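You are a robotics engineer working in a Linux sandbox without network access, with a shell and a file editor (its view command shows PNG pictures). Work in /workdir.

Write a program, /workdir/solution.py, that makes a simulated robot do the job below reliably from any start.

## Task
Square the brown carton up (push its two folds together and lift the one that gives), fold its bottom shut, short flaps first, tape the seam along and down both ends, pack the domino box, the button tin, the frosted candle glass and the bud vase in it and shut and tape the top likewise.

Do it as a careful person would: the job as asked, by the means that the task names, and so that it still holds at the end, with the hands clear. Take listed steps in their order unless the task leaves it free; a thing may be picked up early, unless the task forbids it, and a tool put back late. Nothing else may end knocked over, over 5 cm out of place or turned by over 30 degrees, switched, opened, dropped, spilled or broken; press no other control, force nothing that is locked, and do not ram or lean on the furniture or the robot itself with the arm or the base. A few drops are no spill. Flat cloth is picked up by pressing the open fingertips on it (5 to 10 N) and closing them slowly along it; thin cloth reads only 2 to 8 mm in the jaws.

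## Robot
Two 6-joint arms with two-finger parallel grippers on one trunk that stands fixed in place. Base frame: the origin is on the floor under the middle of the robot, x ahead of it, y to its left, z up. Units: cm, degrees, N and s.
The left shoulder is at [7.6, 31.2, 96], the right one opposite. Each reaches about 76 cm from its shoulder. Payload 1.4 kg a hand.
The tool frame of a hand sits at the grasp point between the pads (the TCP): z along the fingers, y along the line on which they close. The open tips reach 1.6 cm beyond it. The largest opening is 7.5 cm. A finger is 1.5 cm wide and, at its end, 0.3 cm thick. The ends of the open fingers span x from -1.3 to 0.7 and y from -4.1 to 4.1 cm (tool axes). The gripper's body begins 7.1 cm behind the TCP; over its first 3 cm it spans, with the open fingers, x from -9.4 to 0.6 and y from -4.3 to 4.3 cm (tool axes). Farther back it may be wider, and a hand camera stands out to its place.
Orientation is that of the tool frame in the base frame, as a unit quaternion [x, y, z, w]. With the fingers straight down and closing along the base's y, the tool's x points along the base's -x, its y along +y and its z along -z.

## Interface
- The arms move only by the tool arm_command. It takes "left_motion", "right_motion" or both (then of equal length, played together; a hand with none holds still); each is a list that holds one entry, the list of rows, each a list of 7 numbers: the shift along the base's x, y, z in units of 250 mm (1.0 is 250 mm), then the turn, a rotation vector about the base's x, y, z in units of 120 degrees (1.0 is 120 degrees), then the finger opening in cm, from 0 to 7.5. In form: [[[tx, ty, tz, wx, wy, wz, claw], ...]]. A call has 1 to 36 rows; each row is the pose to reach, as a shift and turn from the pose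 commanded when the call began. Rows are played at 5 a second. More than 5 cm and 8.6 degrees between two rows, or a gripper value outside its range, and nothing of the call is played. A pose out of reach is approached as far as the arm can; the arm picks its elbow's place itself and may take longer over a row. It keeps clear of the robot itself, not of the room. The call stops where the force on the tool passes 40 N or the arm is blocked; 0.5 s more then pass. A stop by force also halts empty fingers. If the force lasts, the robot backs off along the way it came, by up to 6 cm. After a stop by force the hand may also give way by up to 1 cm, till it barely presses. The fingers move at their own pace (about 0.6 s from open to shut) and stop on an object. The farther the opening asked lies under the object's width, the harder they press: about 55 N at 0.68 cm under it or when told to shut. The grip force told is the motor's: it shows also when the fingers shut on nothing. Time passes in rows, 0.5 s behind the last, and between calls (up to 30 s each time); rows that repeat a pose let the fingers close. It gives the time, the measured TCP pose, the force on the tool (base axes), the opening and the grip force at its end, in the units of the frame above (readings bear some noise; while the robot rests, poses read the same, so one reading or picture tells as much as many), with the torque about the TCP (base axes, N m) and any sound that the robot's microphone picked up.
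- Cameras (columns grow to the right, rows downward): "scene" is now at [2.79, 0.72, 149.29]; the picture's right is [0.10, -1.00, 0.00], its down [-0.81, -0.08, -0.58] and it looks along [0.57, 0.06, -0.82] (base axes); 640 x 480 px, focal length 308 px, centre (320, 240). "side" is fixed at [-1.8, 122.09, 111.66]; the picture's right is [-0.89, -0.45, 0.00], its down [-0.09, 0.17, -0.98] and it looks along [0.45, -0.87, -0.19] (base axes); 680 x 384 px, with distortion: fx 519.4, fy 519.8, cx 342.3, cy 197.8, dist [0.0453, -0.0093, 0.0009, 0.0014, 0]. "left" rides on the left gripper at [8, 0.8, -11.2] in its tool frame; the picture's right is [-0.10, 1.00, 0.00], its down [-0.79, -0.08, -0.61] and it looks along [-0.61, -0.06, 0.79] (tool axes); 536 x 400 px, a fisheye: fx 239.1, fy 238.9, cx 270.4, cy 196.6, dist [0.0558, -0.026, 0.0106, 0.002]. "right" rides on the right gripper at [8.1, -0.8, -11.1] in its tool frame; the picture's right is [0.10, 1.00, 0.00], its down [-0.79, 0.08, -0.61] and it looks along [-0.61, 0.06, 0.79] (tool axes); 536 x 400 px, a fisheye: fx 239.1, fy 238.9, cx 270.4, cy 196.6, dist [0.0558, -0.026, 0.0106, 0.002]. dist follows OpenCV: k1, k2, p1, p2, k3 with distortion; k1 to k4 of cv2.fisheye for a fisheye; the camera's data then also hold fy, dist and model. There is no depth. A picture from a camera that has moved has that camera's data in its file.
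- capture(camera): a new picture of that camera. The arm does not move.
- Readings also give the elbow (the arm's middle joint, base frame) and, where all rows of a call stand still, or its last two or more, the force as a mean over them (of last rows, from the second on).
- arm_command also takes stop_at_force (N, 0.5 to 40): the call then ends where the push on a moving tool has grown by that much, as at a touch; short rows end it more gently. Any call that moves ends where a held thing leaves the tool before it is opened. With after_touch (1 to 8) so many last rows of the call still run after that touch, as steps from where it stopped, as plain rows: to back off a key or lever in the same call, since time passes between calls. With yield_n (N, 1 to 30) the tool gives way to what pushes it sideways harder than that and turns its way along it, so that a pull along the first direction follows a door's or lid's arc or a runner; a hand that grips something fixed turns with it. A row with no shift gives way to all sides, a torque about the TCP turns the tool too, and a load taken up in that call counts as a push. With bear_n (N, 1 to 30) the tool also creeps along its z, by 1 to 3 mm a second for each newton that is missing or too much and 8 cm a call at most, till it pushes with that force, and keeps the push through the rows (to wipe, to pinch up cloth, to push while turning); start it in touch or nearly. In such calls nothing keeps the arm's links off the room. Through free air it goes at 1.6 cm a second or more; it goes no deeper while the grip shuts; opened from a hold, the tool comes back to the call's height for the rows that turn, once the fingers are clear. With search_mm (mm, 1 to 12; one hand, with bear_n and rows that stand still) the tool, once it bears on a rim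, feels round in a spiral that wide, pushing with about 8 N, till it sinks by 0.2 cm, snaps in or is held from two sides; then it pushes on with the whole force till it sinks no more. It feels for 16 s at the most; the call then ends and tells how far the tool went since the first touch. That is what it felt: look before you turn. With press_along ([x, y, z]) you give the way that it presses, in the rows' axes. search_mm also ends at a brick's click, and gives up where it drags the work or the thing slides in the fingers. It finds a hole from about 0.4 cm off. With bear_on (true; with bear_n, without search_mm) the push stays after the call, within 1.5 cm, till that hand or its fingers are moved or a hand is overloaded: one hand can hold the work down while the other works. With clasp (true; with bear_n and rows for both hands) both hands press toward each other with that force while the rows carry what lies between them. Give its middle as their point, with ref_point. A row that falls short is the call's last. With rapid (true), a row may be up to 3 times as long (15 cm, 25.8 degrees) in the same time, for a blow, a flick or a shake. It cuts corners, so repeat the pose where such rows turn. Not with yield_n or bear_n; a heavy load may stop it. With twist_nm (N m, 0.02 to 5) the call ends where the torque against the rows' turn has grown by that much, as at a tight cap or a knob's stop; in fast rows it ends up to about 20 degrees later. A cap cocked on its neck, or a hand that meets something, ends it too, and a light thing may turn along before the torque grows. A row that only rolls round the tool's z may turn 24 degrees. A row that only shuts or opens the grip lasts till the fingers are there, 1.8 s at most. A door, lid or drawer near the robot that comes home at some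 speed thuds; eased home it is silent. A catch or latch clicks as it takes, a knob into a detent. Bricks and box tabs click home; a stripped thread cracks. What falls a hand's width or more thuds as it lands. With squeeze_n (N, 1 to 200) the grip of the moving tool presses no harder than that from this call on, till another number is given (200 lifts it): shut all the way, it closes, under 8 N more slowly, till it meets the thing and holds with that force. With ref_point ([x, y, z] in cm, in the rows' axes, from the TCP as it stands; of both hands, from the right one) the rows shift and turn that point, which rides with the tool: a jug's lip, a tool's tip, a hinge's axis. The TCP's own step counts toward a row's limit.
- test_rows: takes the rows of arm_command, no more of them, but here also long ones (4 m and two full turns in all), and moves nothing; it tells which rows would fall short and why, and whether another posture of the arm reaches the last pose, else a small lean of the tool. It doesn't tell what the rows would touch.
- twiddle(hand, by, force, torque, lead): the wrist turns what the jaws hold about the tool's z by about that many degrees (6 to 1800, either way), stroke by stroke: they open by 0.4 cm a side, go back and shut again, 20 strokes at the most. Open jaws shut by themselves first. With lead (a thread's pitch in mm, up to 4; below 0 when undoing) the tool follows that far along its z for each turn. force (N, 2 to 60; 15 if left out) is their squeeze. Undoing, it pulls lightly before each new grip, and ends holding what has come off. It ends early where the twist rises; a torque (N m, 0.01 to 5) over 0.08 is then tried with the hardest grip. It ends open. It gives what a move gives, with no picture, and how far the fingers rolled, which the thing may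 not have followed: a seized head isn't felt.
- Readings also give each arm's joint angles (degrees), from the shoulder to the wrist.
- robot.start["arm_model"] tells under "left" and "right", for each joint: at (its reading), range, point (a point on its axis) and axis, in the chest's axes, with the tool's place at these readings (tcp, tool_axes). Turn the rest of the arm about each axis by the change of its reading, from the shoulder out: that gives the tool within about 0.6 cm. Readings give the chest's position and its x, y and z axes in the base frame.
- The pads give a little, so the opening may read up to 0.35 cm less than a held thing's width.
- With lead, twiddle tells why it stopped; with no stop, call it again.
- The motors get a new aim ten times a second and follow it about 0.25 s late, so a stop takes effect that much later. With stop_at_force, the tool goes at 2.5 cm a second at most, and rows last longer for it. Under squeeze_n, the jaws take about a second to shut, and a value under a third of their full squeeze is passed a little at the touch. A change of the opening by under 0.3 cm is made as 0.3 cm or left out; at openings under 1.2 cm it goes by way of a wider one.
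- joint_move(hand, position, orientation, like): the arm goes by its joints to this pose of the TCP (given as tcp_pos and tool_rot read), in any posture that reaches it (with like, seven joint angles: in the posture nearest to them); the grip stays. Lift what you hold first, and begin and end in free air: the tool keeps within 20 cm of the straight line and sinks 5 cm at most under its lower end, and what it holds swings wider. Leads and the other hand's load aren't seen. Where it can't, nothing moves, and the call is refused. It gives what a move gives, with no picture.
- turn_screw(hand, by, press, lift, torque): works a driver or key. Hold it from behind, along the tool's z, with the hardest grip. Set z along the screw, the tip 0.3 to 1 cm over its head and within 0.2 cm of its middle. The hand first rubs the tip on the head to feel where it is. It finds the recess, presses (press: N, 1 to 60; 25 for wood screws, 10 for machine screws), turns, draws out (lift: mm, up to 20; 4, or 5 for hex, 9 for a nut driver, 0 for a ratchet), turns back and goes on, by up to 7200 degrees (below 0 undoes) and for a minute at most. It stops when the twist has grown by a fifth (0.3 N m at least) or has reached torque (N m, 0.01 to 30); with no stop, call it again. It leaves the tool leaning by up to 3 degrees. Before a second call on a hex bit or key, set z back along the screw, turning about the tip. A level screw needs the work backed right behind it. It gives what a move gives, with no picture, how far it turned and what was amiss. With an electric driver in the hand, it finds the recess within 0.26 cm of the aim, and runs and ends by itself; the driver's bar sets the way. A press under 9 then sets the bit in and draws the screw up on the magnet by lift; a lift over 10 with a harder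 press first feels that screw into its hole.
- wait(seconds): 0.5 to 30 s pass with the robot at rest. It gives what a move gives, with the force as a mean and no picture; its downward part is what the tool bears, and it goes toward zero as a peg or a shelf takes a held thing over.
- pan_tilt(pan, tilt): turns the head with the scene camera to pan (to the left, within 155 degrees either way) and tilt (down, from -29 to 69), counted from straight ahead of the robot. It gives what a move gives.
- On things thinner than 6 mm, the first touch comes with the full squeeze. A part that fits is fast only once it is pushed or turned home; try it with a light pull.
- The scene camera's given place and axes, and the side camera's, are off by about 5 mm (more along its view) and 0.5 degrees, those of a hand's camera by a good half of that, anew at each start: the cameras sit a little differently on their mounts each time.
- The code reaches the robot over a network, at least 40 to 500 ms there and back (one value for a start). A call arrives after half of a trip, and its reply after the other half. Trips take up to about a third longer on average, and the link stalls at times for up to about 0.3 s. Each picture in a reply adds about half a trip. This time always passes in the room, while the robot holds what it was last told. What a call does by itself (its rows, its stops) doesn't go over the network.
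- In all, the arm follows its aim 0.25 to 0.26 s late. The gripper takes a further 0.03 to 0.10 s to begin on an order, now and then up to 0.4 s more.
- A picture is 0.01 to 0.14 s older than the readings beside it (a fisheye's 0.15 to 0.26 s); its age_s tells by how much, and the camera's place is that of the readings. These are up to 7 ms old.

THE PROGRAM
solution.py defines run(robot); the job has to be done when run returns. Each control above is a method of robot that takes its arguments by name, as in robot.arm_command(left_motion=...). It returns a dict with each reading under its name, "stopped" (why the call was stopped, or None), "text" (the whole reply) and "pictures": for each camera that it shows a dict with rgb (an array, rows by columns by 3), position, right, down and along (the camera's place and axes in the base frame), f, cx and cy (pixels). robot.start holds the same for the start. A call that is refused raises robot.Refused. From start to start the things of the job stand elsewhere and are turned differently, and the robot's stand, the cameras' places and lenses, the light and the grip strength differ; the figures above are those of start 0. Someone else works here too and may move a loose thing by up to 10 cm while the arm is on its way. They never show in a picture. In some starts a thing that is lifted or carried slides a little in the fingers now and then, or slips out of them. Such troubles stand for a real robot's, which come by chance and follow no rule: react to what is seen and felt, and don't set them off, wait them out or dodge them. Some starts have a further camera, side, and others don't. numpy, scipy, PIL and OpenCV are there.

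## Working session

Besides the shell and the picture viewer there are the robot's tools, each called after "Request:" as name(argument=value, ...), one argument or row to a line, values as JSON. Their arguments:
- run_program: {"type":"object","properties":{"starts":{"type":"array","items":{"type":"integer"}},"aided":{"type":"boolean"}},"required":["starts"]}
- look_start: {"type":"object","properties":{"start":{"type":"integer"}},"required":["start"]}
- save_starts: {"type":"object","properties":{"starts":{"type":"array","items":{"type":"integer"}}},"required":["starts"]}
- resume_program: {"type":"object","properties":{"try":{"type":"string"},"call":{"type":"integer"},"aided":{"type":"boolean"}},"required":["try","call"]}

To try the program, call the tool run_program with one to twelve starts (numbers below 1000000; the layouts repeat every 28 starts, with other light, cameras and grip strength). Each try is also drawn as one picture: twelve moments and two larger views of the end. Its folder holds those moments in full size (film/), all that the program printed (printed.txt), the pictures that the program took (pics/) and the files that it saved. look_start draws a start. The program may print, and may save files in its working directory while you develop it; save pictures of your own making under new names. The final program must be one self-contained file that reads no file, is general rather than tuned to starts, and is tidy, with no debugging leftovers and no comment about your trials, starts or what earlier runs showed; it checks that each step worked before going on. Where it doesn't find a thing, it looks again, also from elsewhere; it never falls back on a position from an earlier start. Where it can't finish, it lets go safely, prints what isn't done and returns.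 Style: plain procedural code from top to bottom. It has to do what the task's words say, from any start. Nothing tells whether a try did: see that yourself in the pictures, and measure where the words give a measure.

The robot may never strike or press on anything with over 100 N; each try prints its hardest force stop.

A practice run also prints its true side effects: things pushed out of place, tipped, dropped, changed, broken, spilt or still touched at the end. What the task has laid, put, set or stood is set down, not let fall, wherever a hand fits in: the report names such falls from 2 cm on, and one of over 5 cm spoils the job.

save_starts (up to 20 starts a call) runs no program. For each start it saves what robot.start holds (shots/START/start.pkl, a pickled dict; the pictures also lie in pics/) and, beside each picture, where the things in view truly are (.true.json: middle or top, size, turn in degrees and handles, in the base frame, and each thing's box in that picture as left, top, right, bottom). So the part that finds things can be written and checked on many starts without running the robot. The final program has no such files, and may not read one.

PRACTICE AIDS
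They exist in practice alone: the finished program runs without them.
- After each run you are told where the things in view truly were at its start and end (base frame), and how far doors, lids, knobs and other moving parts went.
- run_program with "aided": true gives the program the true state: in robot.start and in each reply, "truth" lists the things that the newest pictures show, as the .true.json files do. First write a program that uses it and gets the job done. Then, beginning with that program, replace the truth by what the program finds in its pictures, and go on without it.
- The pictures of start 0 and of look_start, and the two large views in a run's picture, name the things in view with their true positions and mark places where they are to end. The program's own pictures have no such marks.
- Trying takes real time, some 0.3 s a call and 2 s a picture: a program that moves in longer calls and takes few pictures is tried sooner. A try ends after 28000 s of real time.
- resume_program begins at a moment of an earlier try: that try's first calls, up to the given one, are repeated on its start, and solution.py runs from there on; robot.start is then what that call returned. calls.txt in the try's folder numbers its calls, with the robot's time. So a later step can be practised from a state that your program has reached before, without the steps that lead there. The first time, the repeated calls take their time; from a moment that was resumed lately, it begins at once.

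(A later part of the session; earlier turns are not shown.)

```bash
cd /workdir && cat src/50_things.py src/60_job.py
```

```text
# ---------------------------------------------------------------- the things to pack

def footprint(name):
    """Balls that cover a thing's foot."""
    (middle, axes, half) = block_of(name)
    return np.array([(*(middle + f * (half[0] - half[1] + 0.6) * axes[:, 0])[:2], TABLE, half[1]) for f in (-1, 0, 1)])


def grasp_pose(name, place, hold):
    """The hand's pose for a hold (way round, lean, way beyond the middle, skew, slant) of a thing at a place."""
    (middle, turn), (way, lean, beyond, skew, slant) = place, hold
    along = rot(Z, turn + way) @ X
    p = vec(*middle[:2], TABLE + THINGS[name]['height'] + abs(slant) / 35) + beyond * along
    return p, rot(along, slant) @ leaning(rot(Z, skew) @ along, lean)


def around(name, later=False):
    """The blocks that stand around a thing: now, or later when its turn to be packed has come."""
    gone = ['carton', 'tape gun'] + list(THINGS)[:list(THINGS).index(name)] if later else []
    come = [(vec(*PLACES['packing'], TABLE), np.eye(3), vec(9, 12.5, 18)), block_of('tape gun', PLACES['gun ready'])] if later else []
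    return [block_of(other) for other in WORLD if other not in gone + [name]] + come + [side_wall()]


def ease(hand, p, R, blocks, width=7.5):
    """How much room, in cm, a pose leaves to the joints' ends and to everything around."""
    joints = min(room(hand, p, R), room(hand, p + 5 * Z, R) + 4) / 4
    if joints < 0.5:
        return joints - 5
    fist = hand_balls(hand, p, R, width)
    balls = np.vstack([fist, arm_balls(hand, p, R)])
    gaps = [gap_to_block(balls, *block) for block in blocks]
    return min(2.5, joints, *gaps, (balls[:, 2] - balls[:, 3]).min() - TABLE + 1, gap_to_trunk(fist))


def best_holds(hand, name, place, holds, blocks):
    """The holds that will do, each behind its worth and its hand, the best first."""
    rated = [(ease(hand, *grasp_pose(name, place, hold), blocks), hold) for hold in holds]
    return sorted(((gap - abs(hold[1] - 35) / 100 - abs(hold[2]) / 20 - abs(hold[3]) / 15 - abs(hold[4]) / 8, hand, hold)
                   for gap, hold in rated if gap > 1), reverse=True)


def packing_holds(name, later=False):
    thing = THINGS[name]
    turns = itertools.product(range(-90, 91, 10), [0]) if is_round(name) else itertools.product((0, 180), (0, -12, 12))
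    holds = [(way, thing['lean'], thing['beyond'], skew, 0) for way, skew in turns]
    return sorted((found for hand in thing['hands'] for found in best_holds(hand, name, WORLD[name], holds, around(name, later))),
                  reverse=True)


def any_holds(hand, name, place, blocks):
    end = SIZE[name][0] / 2 - 2
    if is_round(name):
        holds = itertools.product(range(-90, 91, 15), (20, 35, 45, 52, 60), [0], [0], [0])
    else:
        holds = itertools.product((0, 180), (0, 15, 30, 42, 52), (0, -end, end), (0, -12, 12, -22, 22), (0, -14, 14))
    return best_holds(hand, name, place, holds, blocks)


def free_spots(name, zones):
    """Spots on the table that are clear of the zones and of all else, with their distance from the nearest."""
    blocks = zones + around(name)
    spots = []
    for x, y in itertools.product(np.arange(28, 70, 3.0), np.arange(-56, 57, 3.0)):
        ball = vec(x, y, TABLE + 0.5, SIZE[name][0] / 2)[None]
        gap = min(*(gap_to_block(ball, *block) for block in blocks), inside_table(ball[0]) - ball[0, 3] - 2)
        if gap > 2 and min(np.hypot(x - 6, y - 30), np.hypot(x - 6, y + 30)) < 63:
            spots.append((min(gap, 6), vec(x, y)))
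    return spots


def plan_shift(name, zones, handy_only):
    """A hand, a hold and a new place for a thing; if may be, one where it can be taken for packing."""
    thing, plans = THINGS[name], []
    spots, now, later = free_spots(name, zones), around(name), around(name, True)
    for hand in SIDE:
        holds, packer = any_holds(hand, name, WORLD[name], now), hand if hand in thing['hands'] else OTHER[hand]
        for (worth, _, hold), (gap, spot) in itertools.product(holds[:1] + holds[1:9:3], spots):
            outward = bearing(spot - vec(6, 30 * SIDE[packer]))
            for swivel in (0, -25, 25):
                place = (spot, outward + swivel - hold[0])
                there = ease(hand, *grasp_pose(name, place, (*hold[:3], 0, 0)), now)
                if there > 1.2:
                    handy = ease(packer, *grasp_pose(name, place, (hold[0], thing['lean'], thing['beyond'], 0, 0)), later)
                    far = np.linalg.norm(spot - WORLD[name][0][:2])
                    use = min(handy, 2) if handy > 1.5 else -np.linalg.norm(spot - vec(6, 30 * SIDE[packer])) / 3
                    if handy > 1.5 or not handy_only:
                        plans.append((worth + there + use + gap / 3 - far / 40 - abs(swivel) / 100, hand, hold, place))
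    return max(plans, key=lambda plan: plan[0])[1:] if plans else None


def shift(name, zones, handy_only=False):
    """Puts a thing where it is out of the zones and handy. Tells whether there was a way to take hold of it."""
    plan = plan_shift(name, zones, handy_only)
    print('plan', name, plan)
    if plan:
        hand, hold, place = plan
        take(hand, name, *grasp_pose(name, WORLD[name], hold))
        rise(hand, 0)
        set_down(hand, *grasp_pose(name, place, (*hold[:3], 0, 0)))
        WORLD[name] = (place[0], 0 if is_round(name) else place[1])
        rest(hand)
    return bool(plan)


def plan_draw(name):
    """A hand, its axes and a way along which a flat thing can be drawn to where it can be gripped."""
    (middle, turn), blocks, plans = WORLD[name], around(name), []
    top = vec(*middle[:2], TABLE + SIZE[name][2])
    for heading in range(75, 286, 15):
        for far in range(2, 25, 2):
            way = far * rot(Z, heading) @ X
            if min(gap_to_block(footprint(name) + vec(*way, 0), *block) for block in blocks) < 0.9:
                break
            holds = [any_holds(hand, name, (top + way, turn), blocks)[:1] for hand in SIDE] if far % 4 == 0 else []
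            plans += [(worth - far / 8, way) for found in holds for worth, *_ in found]
    for _, way in sorted(plans, key=lambda plan: -plan[0]):
        poses = []
        for hand, lean, roll in itertools.product(SIDE, (35, 45, 55), (-90, 0, 90)):
            R = leaning(unit(top - vec(6, 30 * SIDE[hand], top[2])), lean) @ rot(Z, roll)
            poses.append((min(ease(hand, top + f * way - 1.5 * R[:, 2], R, blocks, 0) for f in (0, 0.5, 1)) - lean / 200, hand, R))
        gap, hand, R = max(poses, key=lambda one: one[0])
        if gap > 1:
            return hand, R, way
    return None


def draw_nearer(name):
    """Presses on a flat thing that cannot be gripped where it lies, and slides it over the table."""
    plan = None if is_round(name) else plan_draw(name)
    print('draw', name, plan)
    if plan:
        hand, R, way = plan
        top = vec(*WORLD[name][0][:2], TABLE + SIZE[name][2])

        def on(f, up, down=0.0):
            return tips_at(hand, top + f * way + up * Z, R, 0, down * (0.4 * unit(way) * (f > 0) - Z))
        move(**{hand: swing(hand, hover(hand, *on(0, 0))) + [on(0, 7), on(0, 2)]})
        move(**{hand: on(0, 0, 4)}, speed=3)
        move(**{hand: [on(0.1, 0, 4), on(1, 0, 4)]}, speed=5)
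        move(**{hand: on(1, 1)}, speed=8)
        rise(hand, 0)
        rest(hand)
        WORLD[name] = (top + way, WORLD[name][1])
    return bool(plan)


def free_up(name, zones):
    """For a thing that no hand can grip: moves off its nearest neighbour, or else slides it to a better place."""
    middle = WORLD[name][0][:2]
    if any(any_holds(hand, name, WORLD[name], around(name)) for hand in SIDE):
        return False
    near = (vec(*middle, TABLE) - 3 * X, np.eye(3), vec(14, 14, 5))
    apart = sorted((np.linalg.norm(WORLD[other][0][:2] - middle), other) for other in THINGS if other in WORLD and other != name)
    return any(shift(other, zones + [near]) for far, other in apart if far < 13) or draw_nearer(name)


def put_in(hand, name, mid, A):
    """Sets the thing in the hand down in the carton. The hand goes in and out through the middle of the opening."""
    thing = THINGS[name]
    across, along = thing['place']
    ahead, width = -SIDE[hand] * A[:, 1], opening(hand) + 0.9
    slant = rot(A[:, 1], -np.sign(across) * 12)
    R = slant @ leaning(ahead, thing['lean'])
    p = vec(*mid[:2], TABLE + 1.15 + thing['height']) + A @ vec(across - np.sign(across) * 0.3, along, 0) + thing['beyond'] * ahead
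    entry = p + ahead * (6.2 - (p - mid) @ ahead) - 0.5 * across * A[:, 0]
    top = vec(*entry[:2], TABLE + 19.5 + thing['height'])
    move(**{hand: swing(hand, (top + 2 * Z, R, 0)) + [(top, R, 0)]}, speed=15)
    angles(); tell(name)
    move(**{hand: [(vec(*entry[:2], TABLE + 13 + thing['height']), R, 0), (entry + 6 * Z, R, 0), (p + 4 * Z, R, 0)]}, speed=8)
    angles(); tell(name)
    move(**{hand: (p - 0.7 * Z, R, 0)}, speed=4)
    angles(); tell(name)
    if pose(hand)[0][2] > p[2] + 2:
        raise Trouble(f'the {name} does not go down to the bottom of the carton')
    del WORLD[name]
    PACKED.append(name)
    let_go(hand, width)
    move(**{hand: [(p + 3.5 * slant[:, 2], R, width), (entry + 7 * Z, R, width), (top, R, width)]}, speed=8)
    angles(); tell(name)


# ---------------------------------------------------------------- the job

def choose_places():
    """Places for the work on the carton: within both arms' reach, on the table, and clear of the shakers."""
    (ahead, beside), flat, nearest = WORLD['tall shaker'][0][:2], CARTON['mid'], EDGES['near']
    folding = vec(max(42.0, nearest + 9.5), min(-3.5, beside - 21))
    PLACES.update(flat=vec(np.clip(flat[0], max(43.5, nearest + 11.5), np.clip(nearest + 28, 45, 48)), beside - 34.5, TABLE),
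                  folding=folding, packing=vec(max(43.0, folding[0]), folding[1]))
    for end, least, across in (('bottom', 46.0, min(0.0, beside - np.interp(ahead, (33, 39), (30.5, 20)))), ('top', nearest + 13, min(2.0, beside - 20))):
        PLACES[end] = (vec(max(least, 6 + np.sqrt(49 ** 2 - (across + 30) ** 2)), across), 76 + across)


def gun_ease(place, hold):
    return ease('right', *gun_grasp(place, *hold), [side_wall()])


def gun_place(turns, *holds):
    """A place for the gun, as far right as the wall and the wrist allow for these holds."""
    ahead = max(32.0, EDGES['near'] + 12)
    for aside, turn in itertools.product(np.arange(13, 24, 0.5), turns):
        middle = vec(ahead, EDGES['right'] + aside, 0) - rot(Z, turn) @ HANDLE
        if min(gun_ease((middle, turn + off), hold) for hold in holds for off in (-6, 3)) > 1.2:
            return middle[:2], turn
    raise Trouble('there is no place for the tape gun')


def work_zones():
    """Blocks on the table that the carton and the hands are going to sweep."""
    start, turn, goal = vec(*CARTON['mid'][:2], TABLE), CARTON['turn'], PLACES['flat']
    zones = [(start + f * (goal - start), rot(Z, (1 - f) * turn), vec(12.6, 18.7, 5)) for f in np.arange(1, 7) / 6]
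    return zones + [(goal + 3.5 * X, np.eye(3), vec(8, 29, 5)), (vec(45.5, PLACES['folding'][1] + 1, TABLE), np.eye(3), vec(13, 17.5, 5)),
                    block_of('tape gun', PLACES['gun ready'])]


# Each of the following steps looks first. It tells that its work is done, or else it does the next part of it.

def survey():
    rest('left', 'right')
    call('pan_tilt', pan=0, tilt=55)
    look_for('carton', 'tape gun', 'tall shaker')
    choose_places(); print(PLACES)
    calibrate()
    EDGES.clear()
    look_for('carton', 'tape gun', *THINGS)
    PLACES.update({'gun aside': gun_place([5], CARRYING), 'gun ready': gun_place(range(10, 60, 2), CARRYING, WORKING)}); print(PLACES['gun aside'], PLACES['gun ready'])
    return True


def move_gun(place):
    """Lays the tape gun at one of its places. If it has come to lie a little askew there, the hand aims off the other way."""
    look_for('tape gun')
    middle, turn = found = WORLD['tape gun']
    to = PLACES.get(place, found)
    there, askew = np.linalg.norm(middle[:2] - to[0][:2]) < 3, wrap(turn - to[1])
    if there and abs(askew) < 15 and (place != 'gun ready' or gun_ease(found, WORKING) > 0.5):
        return True
    take('right', 'tape gun', *gun_grasp(found, *CARRYING))
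    PLACES.setdefault('gun home', found)
    move(right=shifted('right', 4 * Z), speed=6)
    lower('right', *gun_grasp((to[0], to[1] - np.clip(askew, -10, 10) * there), *CARRYING))
    WORLD['tape gun'] = to
    rest('right')


def make_room():
    """Takes the things out of the way, as far as that can be done."""
    see_carton()
    look()
    zones = work_zones()
    in_the_way = [name for name in THINGS if min(gap_to_block(footprint(name), *zone) for zone in zones) < 1]
    return not (any(shift(name, zones) for name in in_the_way) or any(free_up(name, zones) for name in in_the_way))


def place_flat():
    mid, _ = see_carton()
    off, turn = PLACES['flat'][:2] - mid[:2], wrap(CARTON['turn'])
    if -2.5 < off[0] < 1.5 and abs(off[1]) < 1.5 and abs(turn) < 6:
        return True
    part = min(1.0, 38 / max(abs(turn), 1))
    to = vec(*(mid[:2] + part * off), TABLE)
    expect(mid=to, turn=turn * (1 - part))
    drag(vec(*mid[:2], TABLE), to, -part * turn)
    rest('left', 'right')


def prepare(name):
    """While the carton is still flat: puts a thing where it can be taken for packing, as far as that can be done."""
    look_for(name)
    return packing_holds(name, later=True) or not (shift(name, work_zones(), handy_only=True) or free_up(name, work_zones()))


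def open_carton(widths):
    """Squares the flat carton up, stands it bottom up, and folds the first short flap, which keeps it square."""
    mid, A = see_carton()
    shear, goal = CARTON['shear'], vec(*PLACES['folding'], TABLE + 12.6)
    across = 7.67 * rot(Z, shear) @ X
    if CARTON['stance'] is STANDING:
        if abs(shear) < 15 and CARTON['flaps'][2] > 55:
            return True
        take_far_flap(mid + A @ across + 5.1 * Z, A, goal + across + 5.1 * Z)
    elif shear > -70 and np.abs(mid - PLACES['flat'])[:2].max() < 7 and abs(wrap(CARTON['turn'])) < 20:
        expect(stance=STANDING, mid=goal, turn=0.0)
        stand_up(mid + A @ (LYING @ across - 5.1 * X), A, goal + across + 5.1 * Z)
    else:
        if place_flat():
            expect(mid=mid + 2 * A[:, 1], shear=-55.0)
            square_up(vec(*mid[:2], TABLE), A, next(widths))
            rest('left', 'right')
        return False
    expect(mid=goal, turn=0.0, shear=-5.0)
    if shear < -20:
        bend_walls(goal, shear); mark('bent')
    expect(shear=-2.0, flaps=[0, 0, 75, 0])
    fold_first(goal, CARTON['flaps'][2])
    rest('left', 'right')


def in_place(mid, A, place, turn, slack):
    """Tells whether the standing carton is at a place; if not, it is brought there."""
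    if np.linalg.norm(mid[:2] - place) < slack and abs(wrap(CARTON['turn'] - turn)) < 3 * slack:
        return True
    expect(mid=place, turn=turn)
    turn_carton(mid, A, vec(*place, mid[2]), rot(Z, turn))
    rest('left')
    return False


def shut_short_flaps():
    """Folds the short flaps in. At the top, things are under the left one, so a long flap has to keep it down."""
    mid, A = see_carton()
    (far, near, left, right), top = CARTON['flaps'], CARTON['shut']
    if min(left, right) > 70:
        return True
    if not in_place(mid, A, PLACES['packing' if top else 'folding'], 0.0, 4.5):
        return False
    if left < 25:
        expect(flaps=[far, near, 50, right])
        fold('left', mid, A, Y)
    elif right < 25:
        expect(flaps=[far, near, left, 50])
        fold('right', mid, A, -Y, 30)
    elif right < 70 or not top:
        expect(flaps=[far, near, 55 if top else 90, 90])
        crease_down(mid, A, left=97 if top else 165, right=165)
    else:
        expect(flaps=[28, near, 86, 86])
        catch_short(mid, A)
    rest('left', 'right')


def shut_long_flaps(folded):
    mid, A = see_carton()
    flaps, top = list(CARTON['flaps']), CARTON['shut']
    sides = [side for side in ((0, 1) if top else (1, 0)) if side not in folded or flaps[side] < 35]
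    if not sides:
        return True
    if not folded and not in_place(mid, A, *PLACES['top' if top else 'bottom'], 2.5):
        return False
    flaps[sides[0]] = 48
    expect(flaps=flaps)
    fold(('left', 'right')[sides[0]], mid, A, (X, -X)[sides[0]])
    folded.append(sides[0])
    rest('left', 'right')


def seal(strokes):
    """Tapes the flaps shut. While the tape leaves a gap, one more stroke is made a little to the side."""
    mid, A = see_carton()
    if strokes and min(CARTON['flaps'][:2]) > 70 and tape_missing(mid, A) < 1:
        return True
    if len(strokes) > 3 or not move_gun('gun ready'):
        return False
    take('right', 'tape gun', *gun_grasp(WORLD['tape gun'], *WORKING))
    move(right=shifted('right', 4 * Z), speed=6)
    move(right=shifted('right', 18 * Z), speed=12)
    tape(*see_carton(), bias=(0, -0.6, 0.6, 0)[len(strokes)])
    strokes.append(mid)
    set_down('right', *TAKEN['right'])
    rest('left', 'right')


def turn_over():
    mid, A = see_carton()
    if CARTON['stance'] is ON_END:
        expect(stance=STANDING, mid=PLACES['packing'], turn=0.0)
        set_upright(mid + 11.17 * Z - 4.7 * A[:, 0], A, PLACES['packing'])
    elif not CARTON['shut']:
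        expect(stance=ON_END, shut=True, mid=PLACES['folding'] + vec(2, 2.5), turn=CARTON['turn'] - 90, flaps=[0, 0, 0, 0])
        tip_over(mid, A, PLACES['folding'] + vec(2, 2.5))
    else:
        return in_place(mid, A, PLACES['packing'], 0.0, 3.5)
    rest('left', 'right')


def pack(name):
    mid, A = see_carton()
    if name in PACKED or not in_place(mid, A, PLACES['packing'], 0.0, 4.5):
        return name in PACKED
    look_for(name)
    holds = packing_holds(name)
    print('pack hold', holds[:1])
    if holds:
        _, hand, hold = holds[0]
        take(hand, name, *grasp_pose(name, WORLD[name], hold))
        rise(hand, 0)
        put_in(hand, name, mid, A)
        rest(hand)
    elif not (shift(name, []) or free_up(name, [])):
        raise Trouble(f'there is no way to take hold of the {name}')


def insist(tries, step, *arguments):
    """Repeats a step till it finds its work done, and tells whether it did. After a mishap the hands let go first."""
    mishap = False
    for number in range(tries + 1):
        try:
            if mishap:
                withdraw()
            mishap = False
            if number < tries and step(*arguments):
                return True
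        except Trouble as trouble:
            print('Trouble:', trouble)
            mishap = True
    return False


def run(robot):
    dev_begin(robot)
    widths = itertools.cycle(((0.4, 1.3), (0.4, 1.05), (0.4, 1.55), (0.0, 1.3), (0.7, 1.3)))
    work = [('finding the things', 3, survey),
            ('laying the tape gun aside', 6, move_gun, 'gun aside'),
            ('making room', 12, make_room),
            ('sliding the flat carton into place', 8, place_flat),
            *[(f'laying the {name} ready', 6, prepare, name) for name in THINGS],
            ('making room', 6, make_room),
            ('squaring the carton up', 14, open_carton, widths),
            ('folding the short bottom flaps', 8, shut_short_flaps),
            ('folding the long bottom flaps', 8, shut_long_flaps, []),
            ('taping the bottom', 11, seal, []),
            ('turning the carton over', 8, turn_over),
            *[(f'packing the {name}', 9, pack, name) for name in THINGS],
            ('folding the short top flaps', 10, shut_short_flaps),
            ('folding the long top flaps', 8, shut_long_flaps, []),
            ('taping the top', 11, seal, [])]
    while work and insist(*work[0][1:]):
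        del work[0]
    undone = [task[0] for task in work]
    if not insist(6, move_gun, 'gun home'):
        undone.append('putting the tape gun back')
    print('Not done: ' + ', '.join(undone) if undone else 'The carton is packed and taped shut.')
```

```bash
cd /workdir && cat src/32_vision.py
```

```text
# ---------------------------------------------------------------- seeing

# Redness and blueness against the table's green, the least and the most brightness, and the spread of the hue.
COLOURS = {
    'card': (0.415, -0.12, -2.0, 1.2, 0.05), 'red': (1.1, 0.0, -1.5, 1.0, 0.15), 'blue': (-0.1, 0.55, -1.5, 0.8, 0.2),
    'orange': (0.65, -0.52, -1.2, 0.8, 0.13), 'grey': (0.19, 0.17, -0.45, 1.0, 0.04), 'beige': (0.21, 0.07, -0.2, 0.7, 0.04),
    'white': (0.24, 0.12, 0.55, 2.0, 0.08),
}
GREEN = {}      # the table's colour in each camera
OFFSET = np.zeros(3)    # what is to be added to places seen by the scene camera to get the arms' places


def project(pic, points):
    """The pixels at which a picture shows these points."""
    x, y, z = np.moveaxis((points - pic['position']) @ pic['axes'], -1, 0)
    if pic.get('model') == 'fisheye':
        r = np.hypot(x, y) + 1e-9
        a = np.minimum(np.arctan2(r, z), 1.6)
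        scale = a * np.polyval([*pic['dist'][3::-1], 1], a * a) / r
    else:
        scale = 1 / np.maximum(z, 1e-3)
    return np.stack([pic['cx'] + pic['f'] * x * scale, pic['cy'] + pic['f'] * y * scale], -1)


def read_picture(camera, pic):
    """Adds to a picture each pixel's redness, blueness and brightness against the table's."""
    logs = np.log(cv2.GaussianBlur(pic['rgb'].astype(np.float32), (0, 0), 0.7) + 4)
    red, green, blue = np.moveaxis(logs, -1, 0)
    table = (red - green < -0.08) & (np.abs(blue - green + 0.15) < 0.2) & (green > 3.5)
    if table.sum() > 4000 or camera not in GREEN:
        GREEN[camera] = np.median(logs[table], axis=0) if table.any() else np.log(vec(76, 92, 79))
    red, green, blue = np.moveaxis(logs - GREEN[camera].astype(np.float32), -1, 0)
    return dict(pic, tints=np.dstack([red - green, blue - green, (red + green + blue) / 3, np.ones_like(red)]),
                cx=pic['cx'] - 0.5, cy=pic['cy'] - 0.5,
                axes=np.column_stack([pic['right'], pic['down'], pic['along']]),
                position=vec(*pic['position']) + OFFSET * (camera == 'scene'))


def picture(camera):
    return read_picture(camera, call('capture', camera=camera)['pictures'][camera])


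def likeness(tints, colour):
    """For each pixel: 1 where it has the colour, -1 where it shows the table, 0 where it shows something else."""
    u, v, dim, bright, spread = COLOURS[colour]
    redness, blueness, light, free = np.moveaxis(tints, -1, 0)
    part = (redness * u + blueness * v) / (u * u + v * v)
    astray = np.hypot(redness - np.clip(part, -0.3, 1.35) * u, blueness - np.clip(part, -0.3, 1.35) * v)
    fits = np.clip(2 - astray / np.maximum(spread * part, 0.06), 0, 1) * np.where(part < 0.5, light < 0.4, (light > dim) & (light < bright))
    return np.clip(4 * part - 2, -1, 1) * fits * free


def from_above(pic, image, level, step=1.0):
    """The image laid on a level over the table, with the place of each of its cells."""
    places = np.stack([*np.mgrid[14:100:step, -78:64:step], np.full(np.mgrid[14:100:step, -78:64:step][0].shape, level)], -1)
    pixels = project(pic, places).astype(np.float32)
    return cv2.remap(image.astype(np.float32), pixels[..., 0], pixels[..., 1], cv2.INTER_LINEAR), places


def zoomed(pic, points, margin, size):
    """The part of a picture that shows these points and a margin around them, enlarged to a given size."""
    pixels = project(pic, np.vstack([points + margin * way for way in (X, -X, Y, -Y)]))
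    low, high = np.maximum(pixels.min(0), -50), np.minimum(pixels.max(0), 700)
    scale = size / max((high - low).max(), 10)
    shape = np.maximum((high - low) * scale, 4).astype(int)
    tints = cv2.warpAffine(pic['tints'], np.column_stack([np.eye(2), -low]) * scale, tuple(shape.tolist()))
    return dict(pic, tints=tints, f=pic['f'] * scale, cx=(pic['cx'] - low[0]) * scale, cy=(pic['cy'] - low[1]) * scale)


def paint(pic, parts):
    """An image that holds in each pixel the number of the last of these convex parts that covers it."""
    labels = np.zeros(pic['tints'].shape[:2], np.uint8)
    for number, points in enumerate(parts, 1):
        hull = cv2.convexHull(np.clip(project(pic, points) * 16, -1e6, 1e6).astype(np.int32))
        cv2.fillConvexPoly(labels, hull, number, shift=4)
    return labels


def climb(worth, start, steps, rounds=4):
    """Changes numbers by ever smaller steps for as long as their worth grows."""
    best, value = np.array(start, float), worth(start)
    for level in range(rounds):
        for _ in range(8):
            before = value
            for change in np.diag(steps)[np.nonzero(steps)] / 2 ** level:
                for trial in (best + change, best - change):
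                    new = worth(trial)
                    if new > value:
                        best, value = trial, new
                        break
            if value == before:
                break
    return best, value


def brick(size, middle):
    return np.array(list(itertools.product((-0.5, 0.5), repeat=3))) * size + middle


def rounded(*rings, middle=(0, 0)):
    """Points on level rings (radius, height)."""
    return np.array([(middle[0] + r * cos(a), middle[1] + r * sin(a), z) for r, z in rings for a in range(0, 360, 20)])


def shape_of(name):
    """The coloured convex parts of a thing, as it stands on the table."""
    length, width, height = SIZE[name]
    if name == 'tape gun':
        return [('red', brick((12.6, 2.0, 3.6), (-9.0, -1.75, 2.9))), ('orange', rounded((5.3, 0.6), (5.3, 5.4), middle=(3.5, 0.8))),
                ('red', rounded((3.4, 5.6), middle=(3.5, 0.8)))]
    if name == 'bud vase':
        return [('orange', rounded((1.7, 0), (2.4, 1.5), (2.4, 3.0), (1.3, 5.0))), ('orange', rounded((1.2, 5.0), (1.4, 7.1)))]
    if name == 'frosted candle glass':
        return [('grey', rounded((2.2, 0.6), (2.75, 6.6)))]
    if name == 'leaflet':
        return [('white', brick((0, width, height), (0, 0, height / 2)) @ rot(Y, 30).T)]
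    if 'shaker' in name:
        return [('beige', np.vstack([rounded((1.6, 0.3), (2.2, height - 0.4), middle=(end * (length / 2 - 1.7), 0)) for end in (1, -1)]))]
    return [('red' if name == 'domino box' else 'blue', brick(SIZE[name], (0, 0, height / 2)))]


def placed(shape, x, y, turn):
    return [points @ rot(Z, turn).T + vec(x, y, TABLE) for _, points in shape]


def parts_of(name):
    return placed(shape_of(name), *WORLD[name][0][:2], WORLD[name][1]) if name in WORLD else []


def spill(like, inside):
    """How much of a colour shows just outside an outline."""
    rim = ndimage.binary_dilation(inside, iterations=8) & ~ndimage.binary_dilation(inside, iterations=3)
    return np.maximum(like, 0)[rim].sum() / max(rim.sum(), 1)


def fit_thing(pic, name, place, reach=4.0):
    """Fits a thing's outline near a place. Gives how well it shows there (1 at best), and its place."""
    shape = shape_of(name)
    start = vec(*place[0][:2], place[1])
    view = zoomed(pic, np.vstack(placed(shape, *start)), reach, 150)
    maps = [likeness(view['tints'], colour) for colour, _ in shape]

    def worth(numbers):
        labels = paint(view, placed(shape, *numbers))
        return sum(like[labels == number].sum() for number, like in enumerate(maps, 1))
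    steps = vec(1.6, 1.6, 0 if is_round(name) else 12)
    best, value = climb(worth, start, steps, 5)
    inside = paint(view, placed(shape, *best)) > 0
    return value / max(inside.sum(), 200) - spill(np.max(maps, axis=0), inside), (best[:2], best[2])


def find_thing(pic, name):
    """Tries the likeliest spots on the table for a thing. Gives how well it shows at the best one, and its place."""
    colour, points = shape_of(name)[name == 'tape gun']
    middle = points.mean(0)
    like, places = from_above(pic, likeness(pic['tints'], colour), TABLE + middle[2])
    blur = min(SIZE[name][1] / 3, 8)
    blobs = ndimage.gaussian_filter(np.maximum(like, 0), blur) - ndimage.gaussian_filter(np.maximum(like, 0), 2 * blur)
    peaks = (blobs == ndimage.maximum_filter(blobs, 5)) & (inside_table(np.moveaxis(places, -1, 0)) > -1)
    turns = [0] if is_round(name) or name == 'leaflet' else range(0, 360 if name == 'tape gun' else 180, 45)
    found = [fit_thing(pic, name, WORLD[name])] if name in WORLD else []
    if not found or found[0][0] < 0.65:
        for spot in places[peaks][np.argsort(-blobs[peaks])[:3]]:
            found += [fit_thing(pic, name, (spot - rot(Z, turn) @ middle, turn), reach=6) for turn in turns]
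    return max(found, key=lambda one: one[0], default=(0, None))


def claim(pic, parts):
    """Marks the pixels of something that has been found, so that they count for nothing else."""
    pic['tints'][ndimage.binary_dilation(paint(pic, parts) > 0), 3] = 0


def find_edges(pic):
    green, places = from_above(pic, np.hypot(pic['tints'][..., 0], pic['tints'][..., 1]) < 0.1, TABLE, 0.5)
    top = places[ndimage.binary_opening(green > 0.5, iterations=2)]
    if len(top) < 4000:
        raise Trouble('the table is not to be seen')
    EDGES.update(near=np.percentile(top[:, 0], 0.3), right=np.percentile(top[:, 1], 0.2), left=np.percentile(top[:, 1], 99.8))


def carton_panels(numbers):
    """The corners of the carton's walls and flaps, and its middle, for x, y, turn, shear and four flap angles."""
    x, y, turn, shear, *flaps = numbers
    across, along = 7.67 * vec(cos(shear), sin(shear), 0), 11.17 * Y
    panels = []
    for middle, half, height, angle in zip((across, -across, along, -along), (along, along, across, across), (5.1, 5.1, 4.7, 4.7), flaps):
        out = unit(np.cross(half, Z))
        out *= np.sign(out @ middle)
        middle, narrow = middle + 0.17 * out, half - 0.2 * unit(half)
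        low, high = middle - height * Z, middle + height * Z
        rim = high + 7.5 * (cos(angle) * Z - sin(angle) * out)
        foot = low - 7.5 * (out if CARTON['shut'] else Z)
        panels += [(low - half, low + half, high + half, high - half), (high - narrow, high + narrow, rim + narrow, rim - narrow),
                   (low - narrow, low + narrow, foot + narrow, foot - narrow)]
    panels = np.array(panels) @ (rot(Z, turn) @ CARTON['stance']).T
    mid = vec(x, y, TABLE - panels[..., 2].min())
    return panels + mid, mid


def carton_numbers():
    return vec(*CARTON['mid'][:2], CARTON['turn'], CARTON['shear'], *CARTON['flaps'])


def fit_carton(pic, start):
    """Fits the carton's outline and the edges between its panels.

    Gives how much of the picture that explains, how well it shows (1 at best), and its numbers."""
    view = zoomed(pic, carton_panels(start)[0].reshape(-1, 3), 6, 260)
    card, tape = likeness(view['tints'], 'card'), likeness(view['tints'], 'orange')
    like = np.where(tape > 0, np.maximum(tape, card), card)
    behind = paint(view, parts_of('leaflet')) > 0
    like[behind] -= np.maximum(likeness(view['tints'], 'white'), 0)[behind] + 0.2 * (like[behind] <= 0)
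    weight, light = np.maximum(card, 0), np.clip(view['tints'][..., 2], -0.3, 0.7)
    layers = [(like - 6 * weight * light ** 2).ravel(), weight.ravel(), (weight * light).ravel()]

    def labels(numbers):
        panels = carton_panels(numbers)[0]
        middles = panels.mean(1)
        return paint(view, panels[np.argsort(middles[:, 2] - np.linalg.norm(middles - pic['position'], axis=1))])

    def worth(numbers):
        each = labels(numbers).ravel()
        gain, area, total = (np.bincount(each, layer, 13)[1:] for layer in layers)
        unlikely = 5 * np.abs((numbers - start)[3:]).sum() + 50 * np.maximum(numbers[4:] - 98, 0).sum()
        return gain.sum() + 6 * (total ** 2 / (area + 1e-3)).sum() - unlikely
    locked = abs(CARTON['shear']) > 80 or CARTON['shut'] or max(CARTON['flaps'][2:]) > 70
    best = climb(worth, start, vec(2, 2, 6, 0, 0, 0, 0, 0), 2)[0]
    best, value = climb(worth, best, vec(1, 1, 3, 0 if locked else 6, *[12 * CARTON['stance'][2, 2]] * 4), 5)
    inside = labels(best) > 0
    shows = like[inside].sum() / max(np.abs(like[inside]).sum(), 0.7 * inside.sum(), 200) - 2 * spill(like * ~behind, inside)
    return value * (pic['f'] / view['f']) ** 2, shows, best


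def keep_carton(numbers):
    panels, mid = carton_panels(numbers)
    CARTON.update(mid=mid, turn=numbers[2], shear=numbers[3], flaps=list(numbers[4:]))
    corners = (panels.reshape(-1, 3) - mid) @ rot(Z, numbers[2])
    WORLD['carton'] = (mid + rot(Z, numbers[2]) @ (corners.max(0) + corners.min(0)) / 2, numbers[2])
    SIZE['carton'] = tuple(np.ptp(corners, axis=0))
    return mid, rot(Z, numbers[2])


def expect(**changes):
    """Notes what the next step is to make of the carton."""
    GUESSES.append(dict(GUESSES[-1] if GUESSES else CARTON, **changes))


def see_carton():
    """Looks whether the carton is as it was or as expected, if need be farther around. Gives its middle and its axes."""
    pic, guesses, fits = picture('scene'), GUESSES + [dict(CARTON)], []
    for off in sorted(itertools.product((0, -7, 7), (0, -7, 7), (0, -25, 25)), key=np.count_nonzero):
        for guess in guesses:
            CARTON.update(guess)
            fits.append((*fit_carton(pic, carton_numbers() + vec(*off, 0, 0, 0, 0, 0)), guess))
        _, shows, numbers, guess = max(fits, key=lambda fit: fit[0])
        if shows > 0.85:
            break
    if shows < 0.65:
        CARTON.update(guesses[-1])
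        raise Trouble('the carton is not to be made out')
    CARTON.update(guess)
    GUESSES.clear()
    return keep_carton(numbers)


def find_flat(pic):
    """Finds the flat carton. Its bottom flaps are those that leave the short wall on the left in the upper layer."""
    like, places = from_above(pic, likeness(pic['tints'], 'card'), TABLE + 0.7, 0.5)
    patches = ndimage.label(ndimage.binary_opening(like > 0.3, iterations=3) & (inside_table(np.moveaxis(places, -1, 0)) > -2)
                            & (places[..., 0] < EDGES['near'] + 60))[0]
    if not patches.any():
        return False
    middle, size, turn = cv2.minAreaRect(places[patches == np.bincount(patches.ravel())[1:].argmax() + 1][:, :2].astype(np.float32))
    CARTON.update(stance=LYING, shut=False, shear=-FLAT, flaps=[0, 0, 0, 0])
    _, shows, best = fit_carton(pic, vec(*middle, wrap(turn + 90 * (size[0] > size[1]), 180), -FLAT, 0, 0, 0, 0))
    mid, A = keep_carton(best)
    spots = mid + 0.3 * Z + np.arange(-11, 11.1, 0.5)[:, None, None] * A[:, 0] + np.arange(-6, 6.01, 0.1)[:, None] * A[:, 1]
    pixels = project(pic, spots).astype(np.float32)
    light = cv2.remap(pic['tints'][..., 2], pixels[..., 0], pixels[..., 1], cv2.INTER_LINEAR).mean(0)
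    groove = (light[:-14] + light[14:]) / 2 - light[7:-7]
    if groove[:40].max() > groove[-40:].max():
        keep_carton(best + vec(0, 0, wrap(best[2] + 180) - best[2], 0, 0, 0, 0, 0))
    print('flat', shows, groove[:40].max() * 100, groove[-40:].max() * 100)
    if shows < 0.7:
        CARTON.clear()
    return bool(CARTON)


def look():
    """Finds all that stands on the table. Gives the names of the things that show well."""
    pic, shown = picture('scene'), []
    if not PLACES or not EDGES:
        find_edges(pic)
    for name in ('leaflet', 'carton', 'tape gun', 'domino box', 'button tin', 'bud vase', 'tall shaker', 'short shaker', 'frosted candle glass'):
        if name == 'carton':
            if CARTON or find_flat(pic):
                claim(pic, carton_panels(carton_numbers())[0])
                shown.append(name)
        elif name not in PACKED:
            shows, place = find_thing(pic, name)
            if shows > (0.35 if name == 'leaflet' else 0.45):
                WORLD[name] = (place[0], 0 if is_round(name) else place[1])
                claim(pic, parts_of(name))
                shown.append(name)
    return shown


def look_for(*names):
    """Looks till these things show well, also with the head turned and the hands drawn farther back."""
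    for pan, out in ((0, 0), (15, 7), (-15, 7)):
        if out:
            move(**{hand: (vec(30 - out, 42 * SIDE[hand], 108), leaning(X, 10), AIM[hand][2]) for hand in SIDE})
            call('pan_tilt', pan=pan, tilt=55)
        missing = set(names) - set(look())
        if out:
            call('pan_tilt', pan=0, tilt=55)
        if not missing:
            return
    raise Trouble('not found: ' + ', '.join(missing))


def finger_astray(pic, hand):
    """How far the scene camera sees the tip of a hand's nearer finger from where the arm's readings put it."""
    p, R = pose(hand)
    side, half = -np.sign(R[0, 1]), opening(hand) / 2
    edge = ((0.6, 0.8, 0.3), (-0.8, 0.8, 0.3), (-2.3, -0.8, 0.75), (-7.0, -5.6, 2.0), (0.6, -5.6, 2.0))
    finger = p + np.array([(x, side * (half + y), z) for x, z, thick in edge for y in (0, thick)]) @ R.T
    window = p + R @ vec(0, side * half, 0.8) + rounded((2.4, 0))
    view = zoomed(pic, window, 3, 200)
    redness, blueness, light, _ = np.moveaxis(view['tints'], -1, 0)
    dim = np.min([(-0.17 - light) * 6, (blueness + 0.06) * 25, (redness - 0.07) * 25], axis=0)
    grey = np.clip(np.maximum((blueness - 0.08) * 15, dim), -1, 1)

    def worth(off):
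        near, inside = (paint(view, [part + vec(*off, 0)]) > 0 for part in (window, finger))
        return (grey[near & inside].sum() - np.maximum(grey, 0)[near & ~inside].sum()) / max((near & inside).sum(), 50)
    return max((climb(worth, start, vec(0.5, 0.5)) for start in itertools.product((-1.2, 0, 1.2), (-1, 0, 1))), key=lambda found: found[1])


def calibrate():
    """Shows the scene camera both hands' fingertips, to learn how far off it sees things."""
    middle = vec(*PLACES['folding'], TABLE + 13)
    ways = {hand: tips_at(hand, middle + 8 * SIDE[hand] * Y, leaning(-SIDE[hand] * Y, 42), 5) for hand in SIDE}
    move(**{hand: swing(hand, (ways[hand][0] + 9 * Z, *ways[hand][1:])) + [ways[hand]] for hand in SIDE})
    pic = picture('scene')
    found = [off for off, shows in (finger_astray(pic, hand) for hand in SIDE) if shows > 0.5]
    print('calibrate', *[finger_astray(pic, hand) for hand in SIDE])
    OFFSET[:2] -= np.sum(found, axis=0) / (len(found) + 0.3)
    move(**{hand: shifted(hand, 9 * Z) for hand in SIDE})
    rest('left', 'right')
```

```bash
cd /workdir && ls . dev && cat dev/main.py && cat build.py && cat flap.py roll.py
```

```text
.:
build.py
dev
dry.py
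dryjob.py
e1.py
e2.py
e3.py
e4.py
ed.py
ev.py
fitset.py
flap.py
last.sh
lay.py
leaf.pkl
lg
mk.sh
mont.py
ns.py
pics
py
q.py
roll.py
runs
shots
solution.py
src
src_100
src_102
stages.py
start0
t.py
t1.py
t1b.py
t1c.py
t2.py
t3.py
tl.py
v
vw.py
zv.py

dev:
cam.py
e1.py
e10.py
e11.py
e12.py
e13.py
e14.py
e15.py
e2.py
e3.py
e4.py
e5.py
e6.py
e7.py
e8.py
e9.py
ends.py
gun0.py
hooks.py
hooks_old.py
kin.py
main.py
map1.py
map2.py
map3.py
mot.py
q1.py
q2.py
sq.py
st1.py
st2.py
st3.py
st4.py


run = guarded(run)
"""build.py main.py [run call]: solution.py = src + hooks + dev overrides + main; build.py final: src alone."""
import sys, glob, pickle, base64, os
src = ''.join(open(f).read() for f in sorted(glob.glob('/workdir/src/*.py')))
if sys.argv[1] != 'final':
    res = None
    if len(sys.argv) > 2:
        d = '/workdir/runs/' + sys.argv[2]
        d = d if os.path.isdir(d) else sorted(glob.glob(d + '*'))[0]
        f = open(d + '/rec.pkl', 'rb'); hit = None
        while True:
            try: e = pickle.load(f)
            except EOFError: break
            if e['n'] == int(sys.argv[3]): hit = e
        assert hit, 'no such call'
        res = base64.b64encode(pickle.dumps({k: hit[k] for k in ('n', 'aim', 'truth', 'state') if k in hit})).decode()
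    src += open('/workdir/dev/hooks.py').read() + '\nRESUME = %r\n' % res + ''.join(open(f).read() for f in os.environ.get('EXTRA', '').split()) + open(sys.argv[1]).read()
open('/workdir/solution.py', 'w').write(src)
compile(src, 'solution.py', 'exec')
"""flap.py RUN n0 n1 hand: tip track against the true long flap"""
import sys; from ev import *
run,a,b,hand=sys.argv[1],int(sys.argv[2]),int(sys.argv[3]),sys.argv[4]
seen=set()
for e in rec(run):
    n=e['n']
    if a<=n<=b and n not in seen:
        seen.add(n); T=e['truth']; restore(e)
        f,k=vec(*T['brown carton']['centre']),vec(*T['brown carton back wall']['centre']); m=(f+k)/2
        A=rot(Z,CARTON['turn']+wrap(bearing(k-f)-CARTON['turn'],180))
        root,out=hinge(m,A,X*SIDE[hand]); which='back' if (k-f)@out>0 else 'front'
        ang=T['brown carton %s %s flap'%(which,'top' if CARTON['shut'] else 'bottom')]['now']
        p,R=rpose(e['r'],hand); tip=p+1.5*R[:,2]-root; pa,Ra=e['aim'][hand][:2]; ta=pa+1.5*Ra[:,2]-root
        i,u=-tip@out,tip[2]
        AIM[hand]=e['aim'][hand]; LINK['reply']=e['r']; F=felt(hand)
        print(n,'flap %.0f'%ang,'tip in %.1f up %.1f side %.1f | along %.1f off %.1f'%(i,u,tip@A[:,1],i*sin(ang)+u*cos(ang),-i*cos(ang)+u*sin(ang)),'lean %.0f'%np.degrees(np.arctan2(-R[:,2]@out,-R[2,2])),'roll %.0f'%np.degrees(np.arcsin(R[2,1])),'yaw %.0f'%np.degrees(np.arcsin(R[:,1]@out)),'F in %.1f down %.1f'%(-F@out,-F[2]),'z %.1f'%m[2])
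"""roll.py RUN n0 n1: read and true roller place in the box frame"""
import sys; from ev import *
def true_roller(T,Rread):
    t=T['red tape gun']; c=vec(*t['centre']); h=vec(*t['handles'][0])-c
    B=Rread@WORKING[1].T
    def res(v):
        Q=turned(v)@B
        return np.r_[(Q@vec(-9.43,-1.72,0)-h)/0.1,(Q[2,2]-cos(t['tilt']))*57.3/0.5,wrap(bearing(Q[:,2])-90-t['yaw'],90)/50,v/30]
    v=optimize.least_squares(res,np.zeros(3)).x; Q=turned(v)@B
    return c+Q@ROLLER,Q,v
if __name__=='__main__':
  run,a,b=sys.argv[1],int(sys.argv[2]),int(sys.argv[3])
  L={}
  for l in open(rdir(run)+'/log.txt'):
    m=re.match(r'#(\d+) ',l)
    if m: n=int(m.group(1))
    if l.startswith('ROLL'): L[n]=l
  seen=set()
  for e in rec(run):
    n=e['n']
    if a<=n<=b and n in L and n not in seen:
        seen.add(n); T=e['truth']; restore(e)
        f,k=vec(*T['brown carton']['centre']),vec(*T['brown carton back wall']['centre']); m=(f+k)/2
        A=rot(Z,CARTON['turn']+wrap(bearing(k-f)-CARTON['turn'],180))
        r,Q,v=true_roller(T,rpose(e['r'],'right')[1])
        l=L[n]; print(n,re.sub(r'\s+',' ',l[5:l.index('trim')]),'TRUE',(A.T@(r-m)).round(1),'w',(A.T@Q[:,2]*57.3).round(0)[1:],'tilt %.0f'%np.degrees(np.arcsin(-Q[2,0])),l[l.rindex('] ')+2:].strip(),'' if 'red tape gun' in e['fresh'] else 'STALE')
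```

```bash
cd /workdir && cat dev/lib.py 2>/dev/null | head -150
```

```text
(no output)
```

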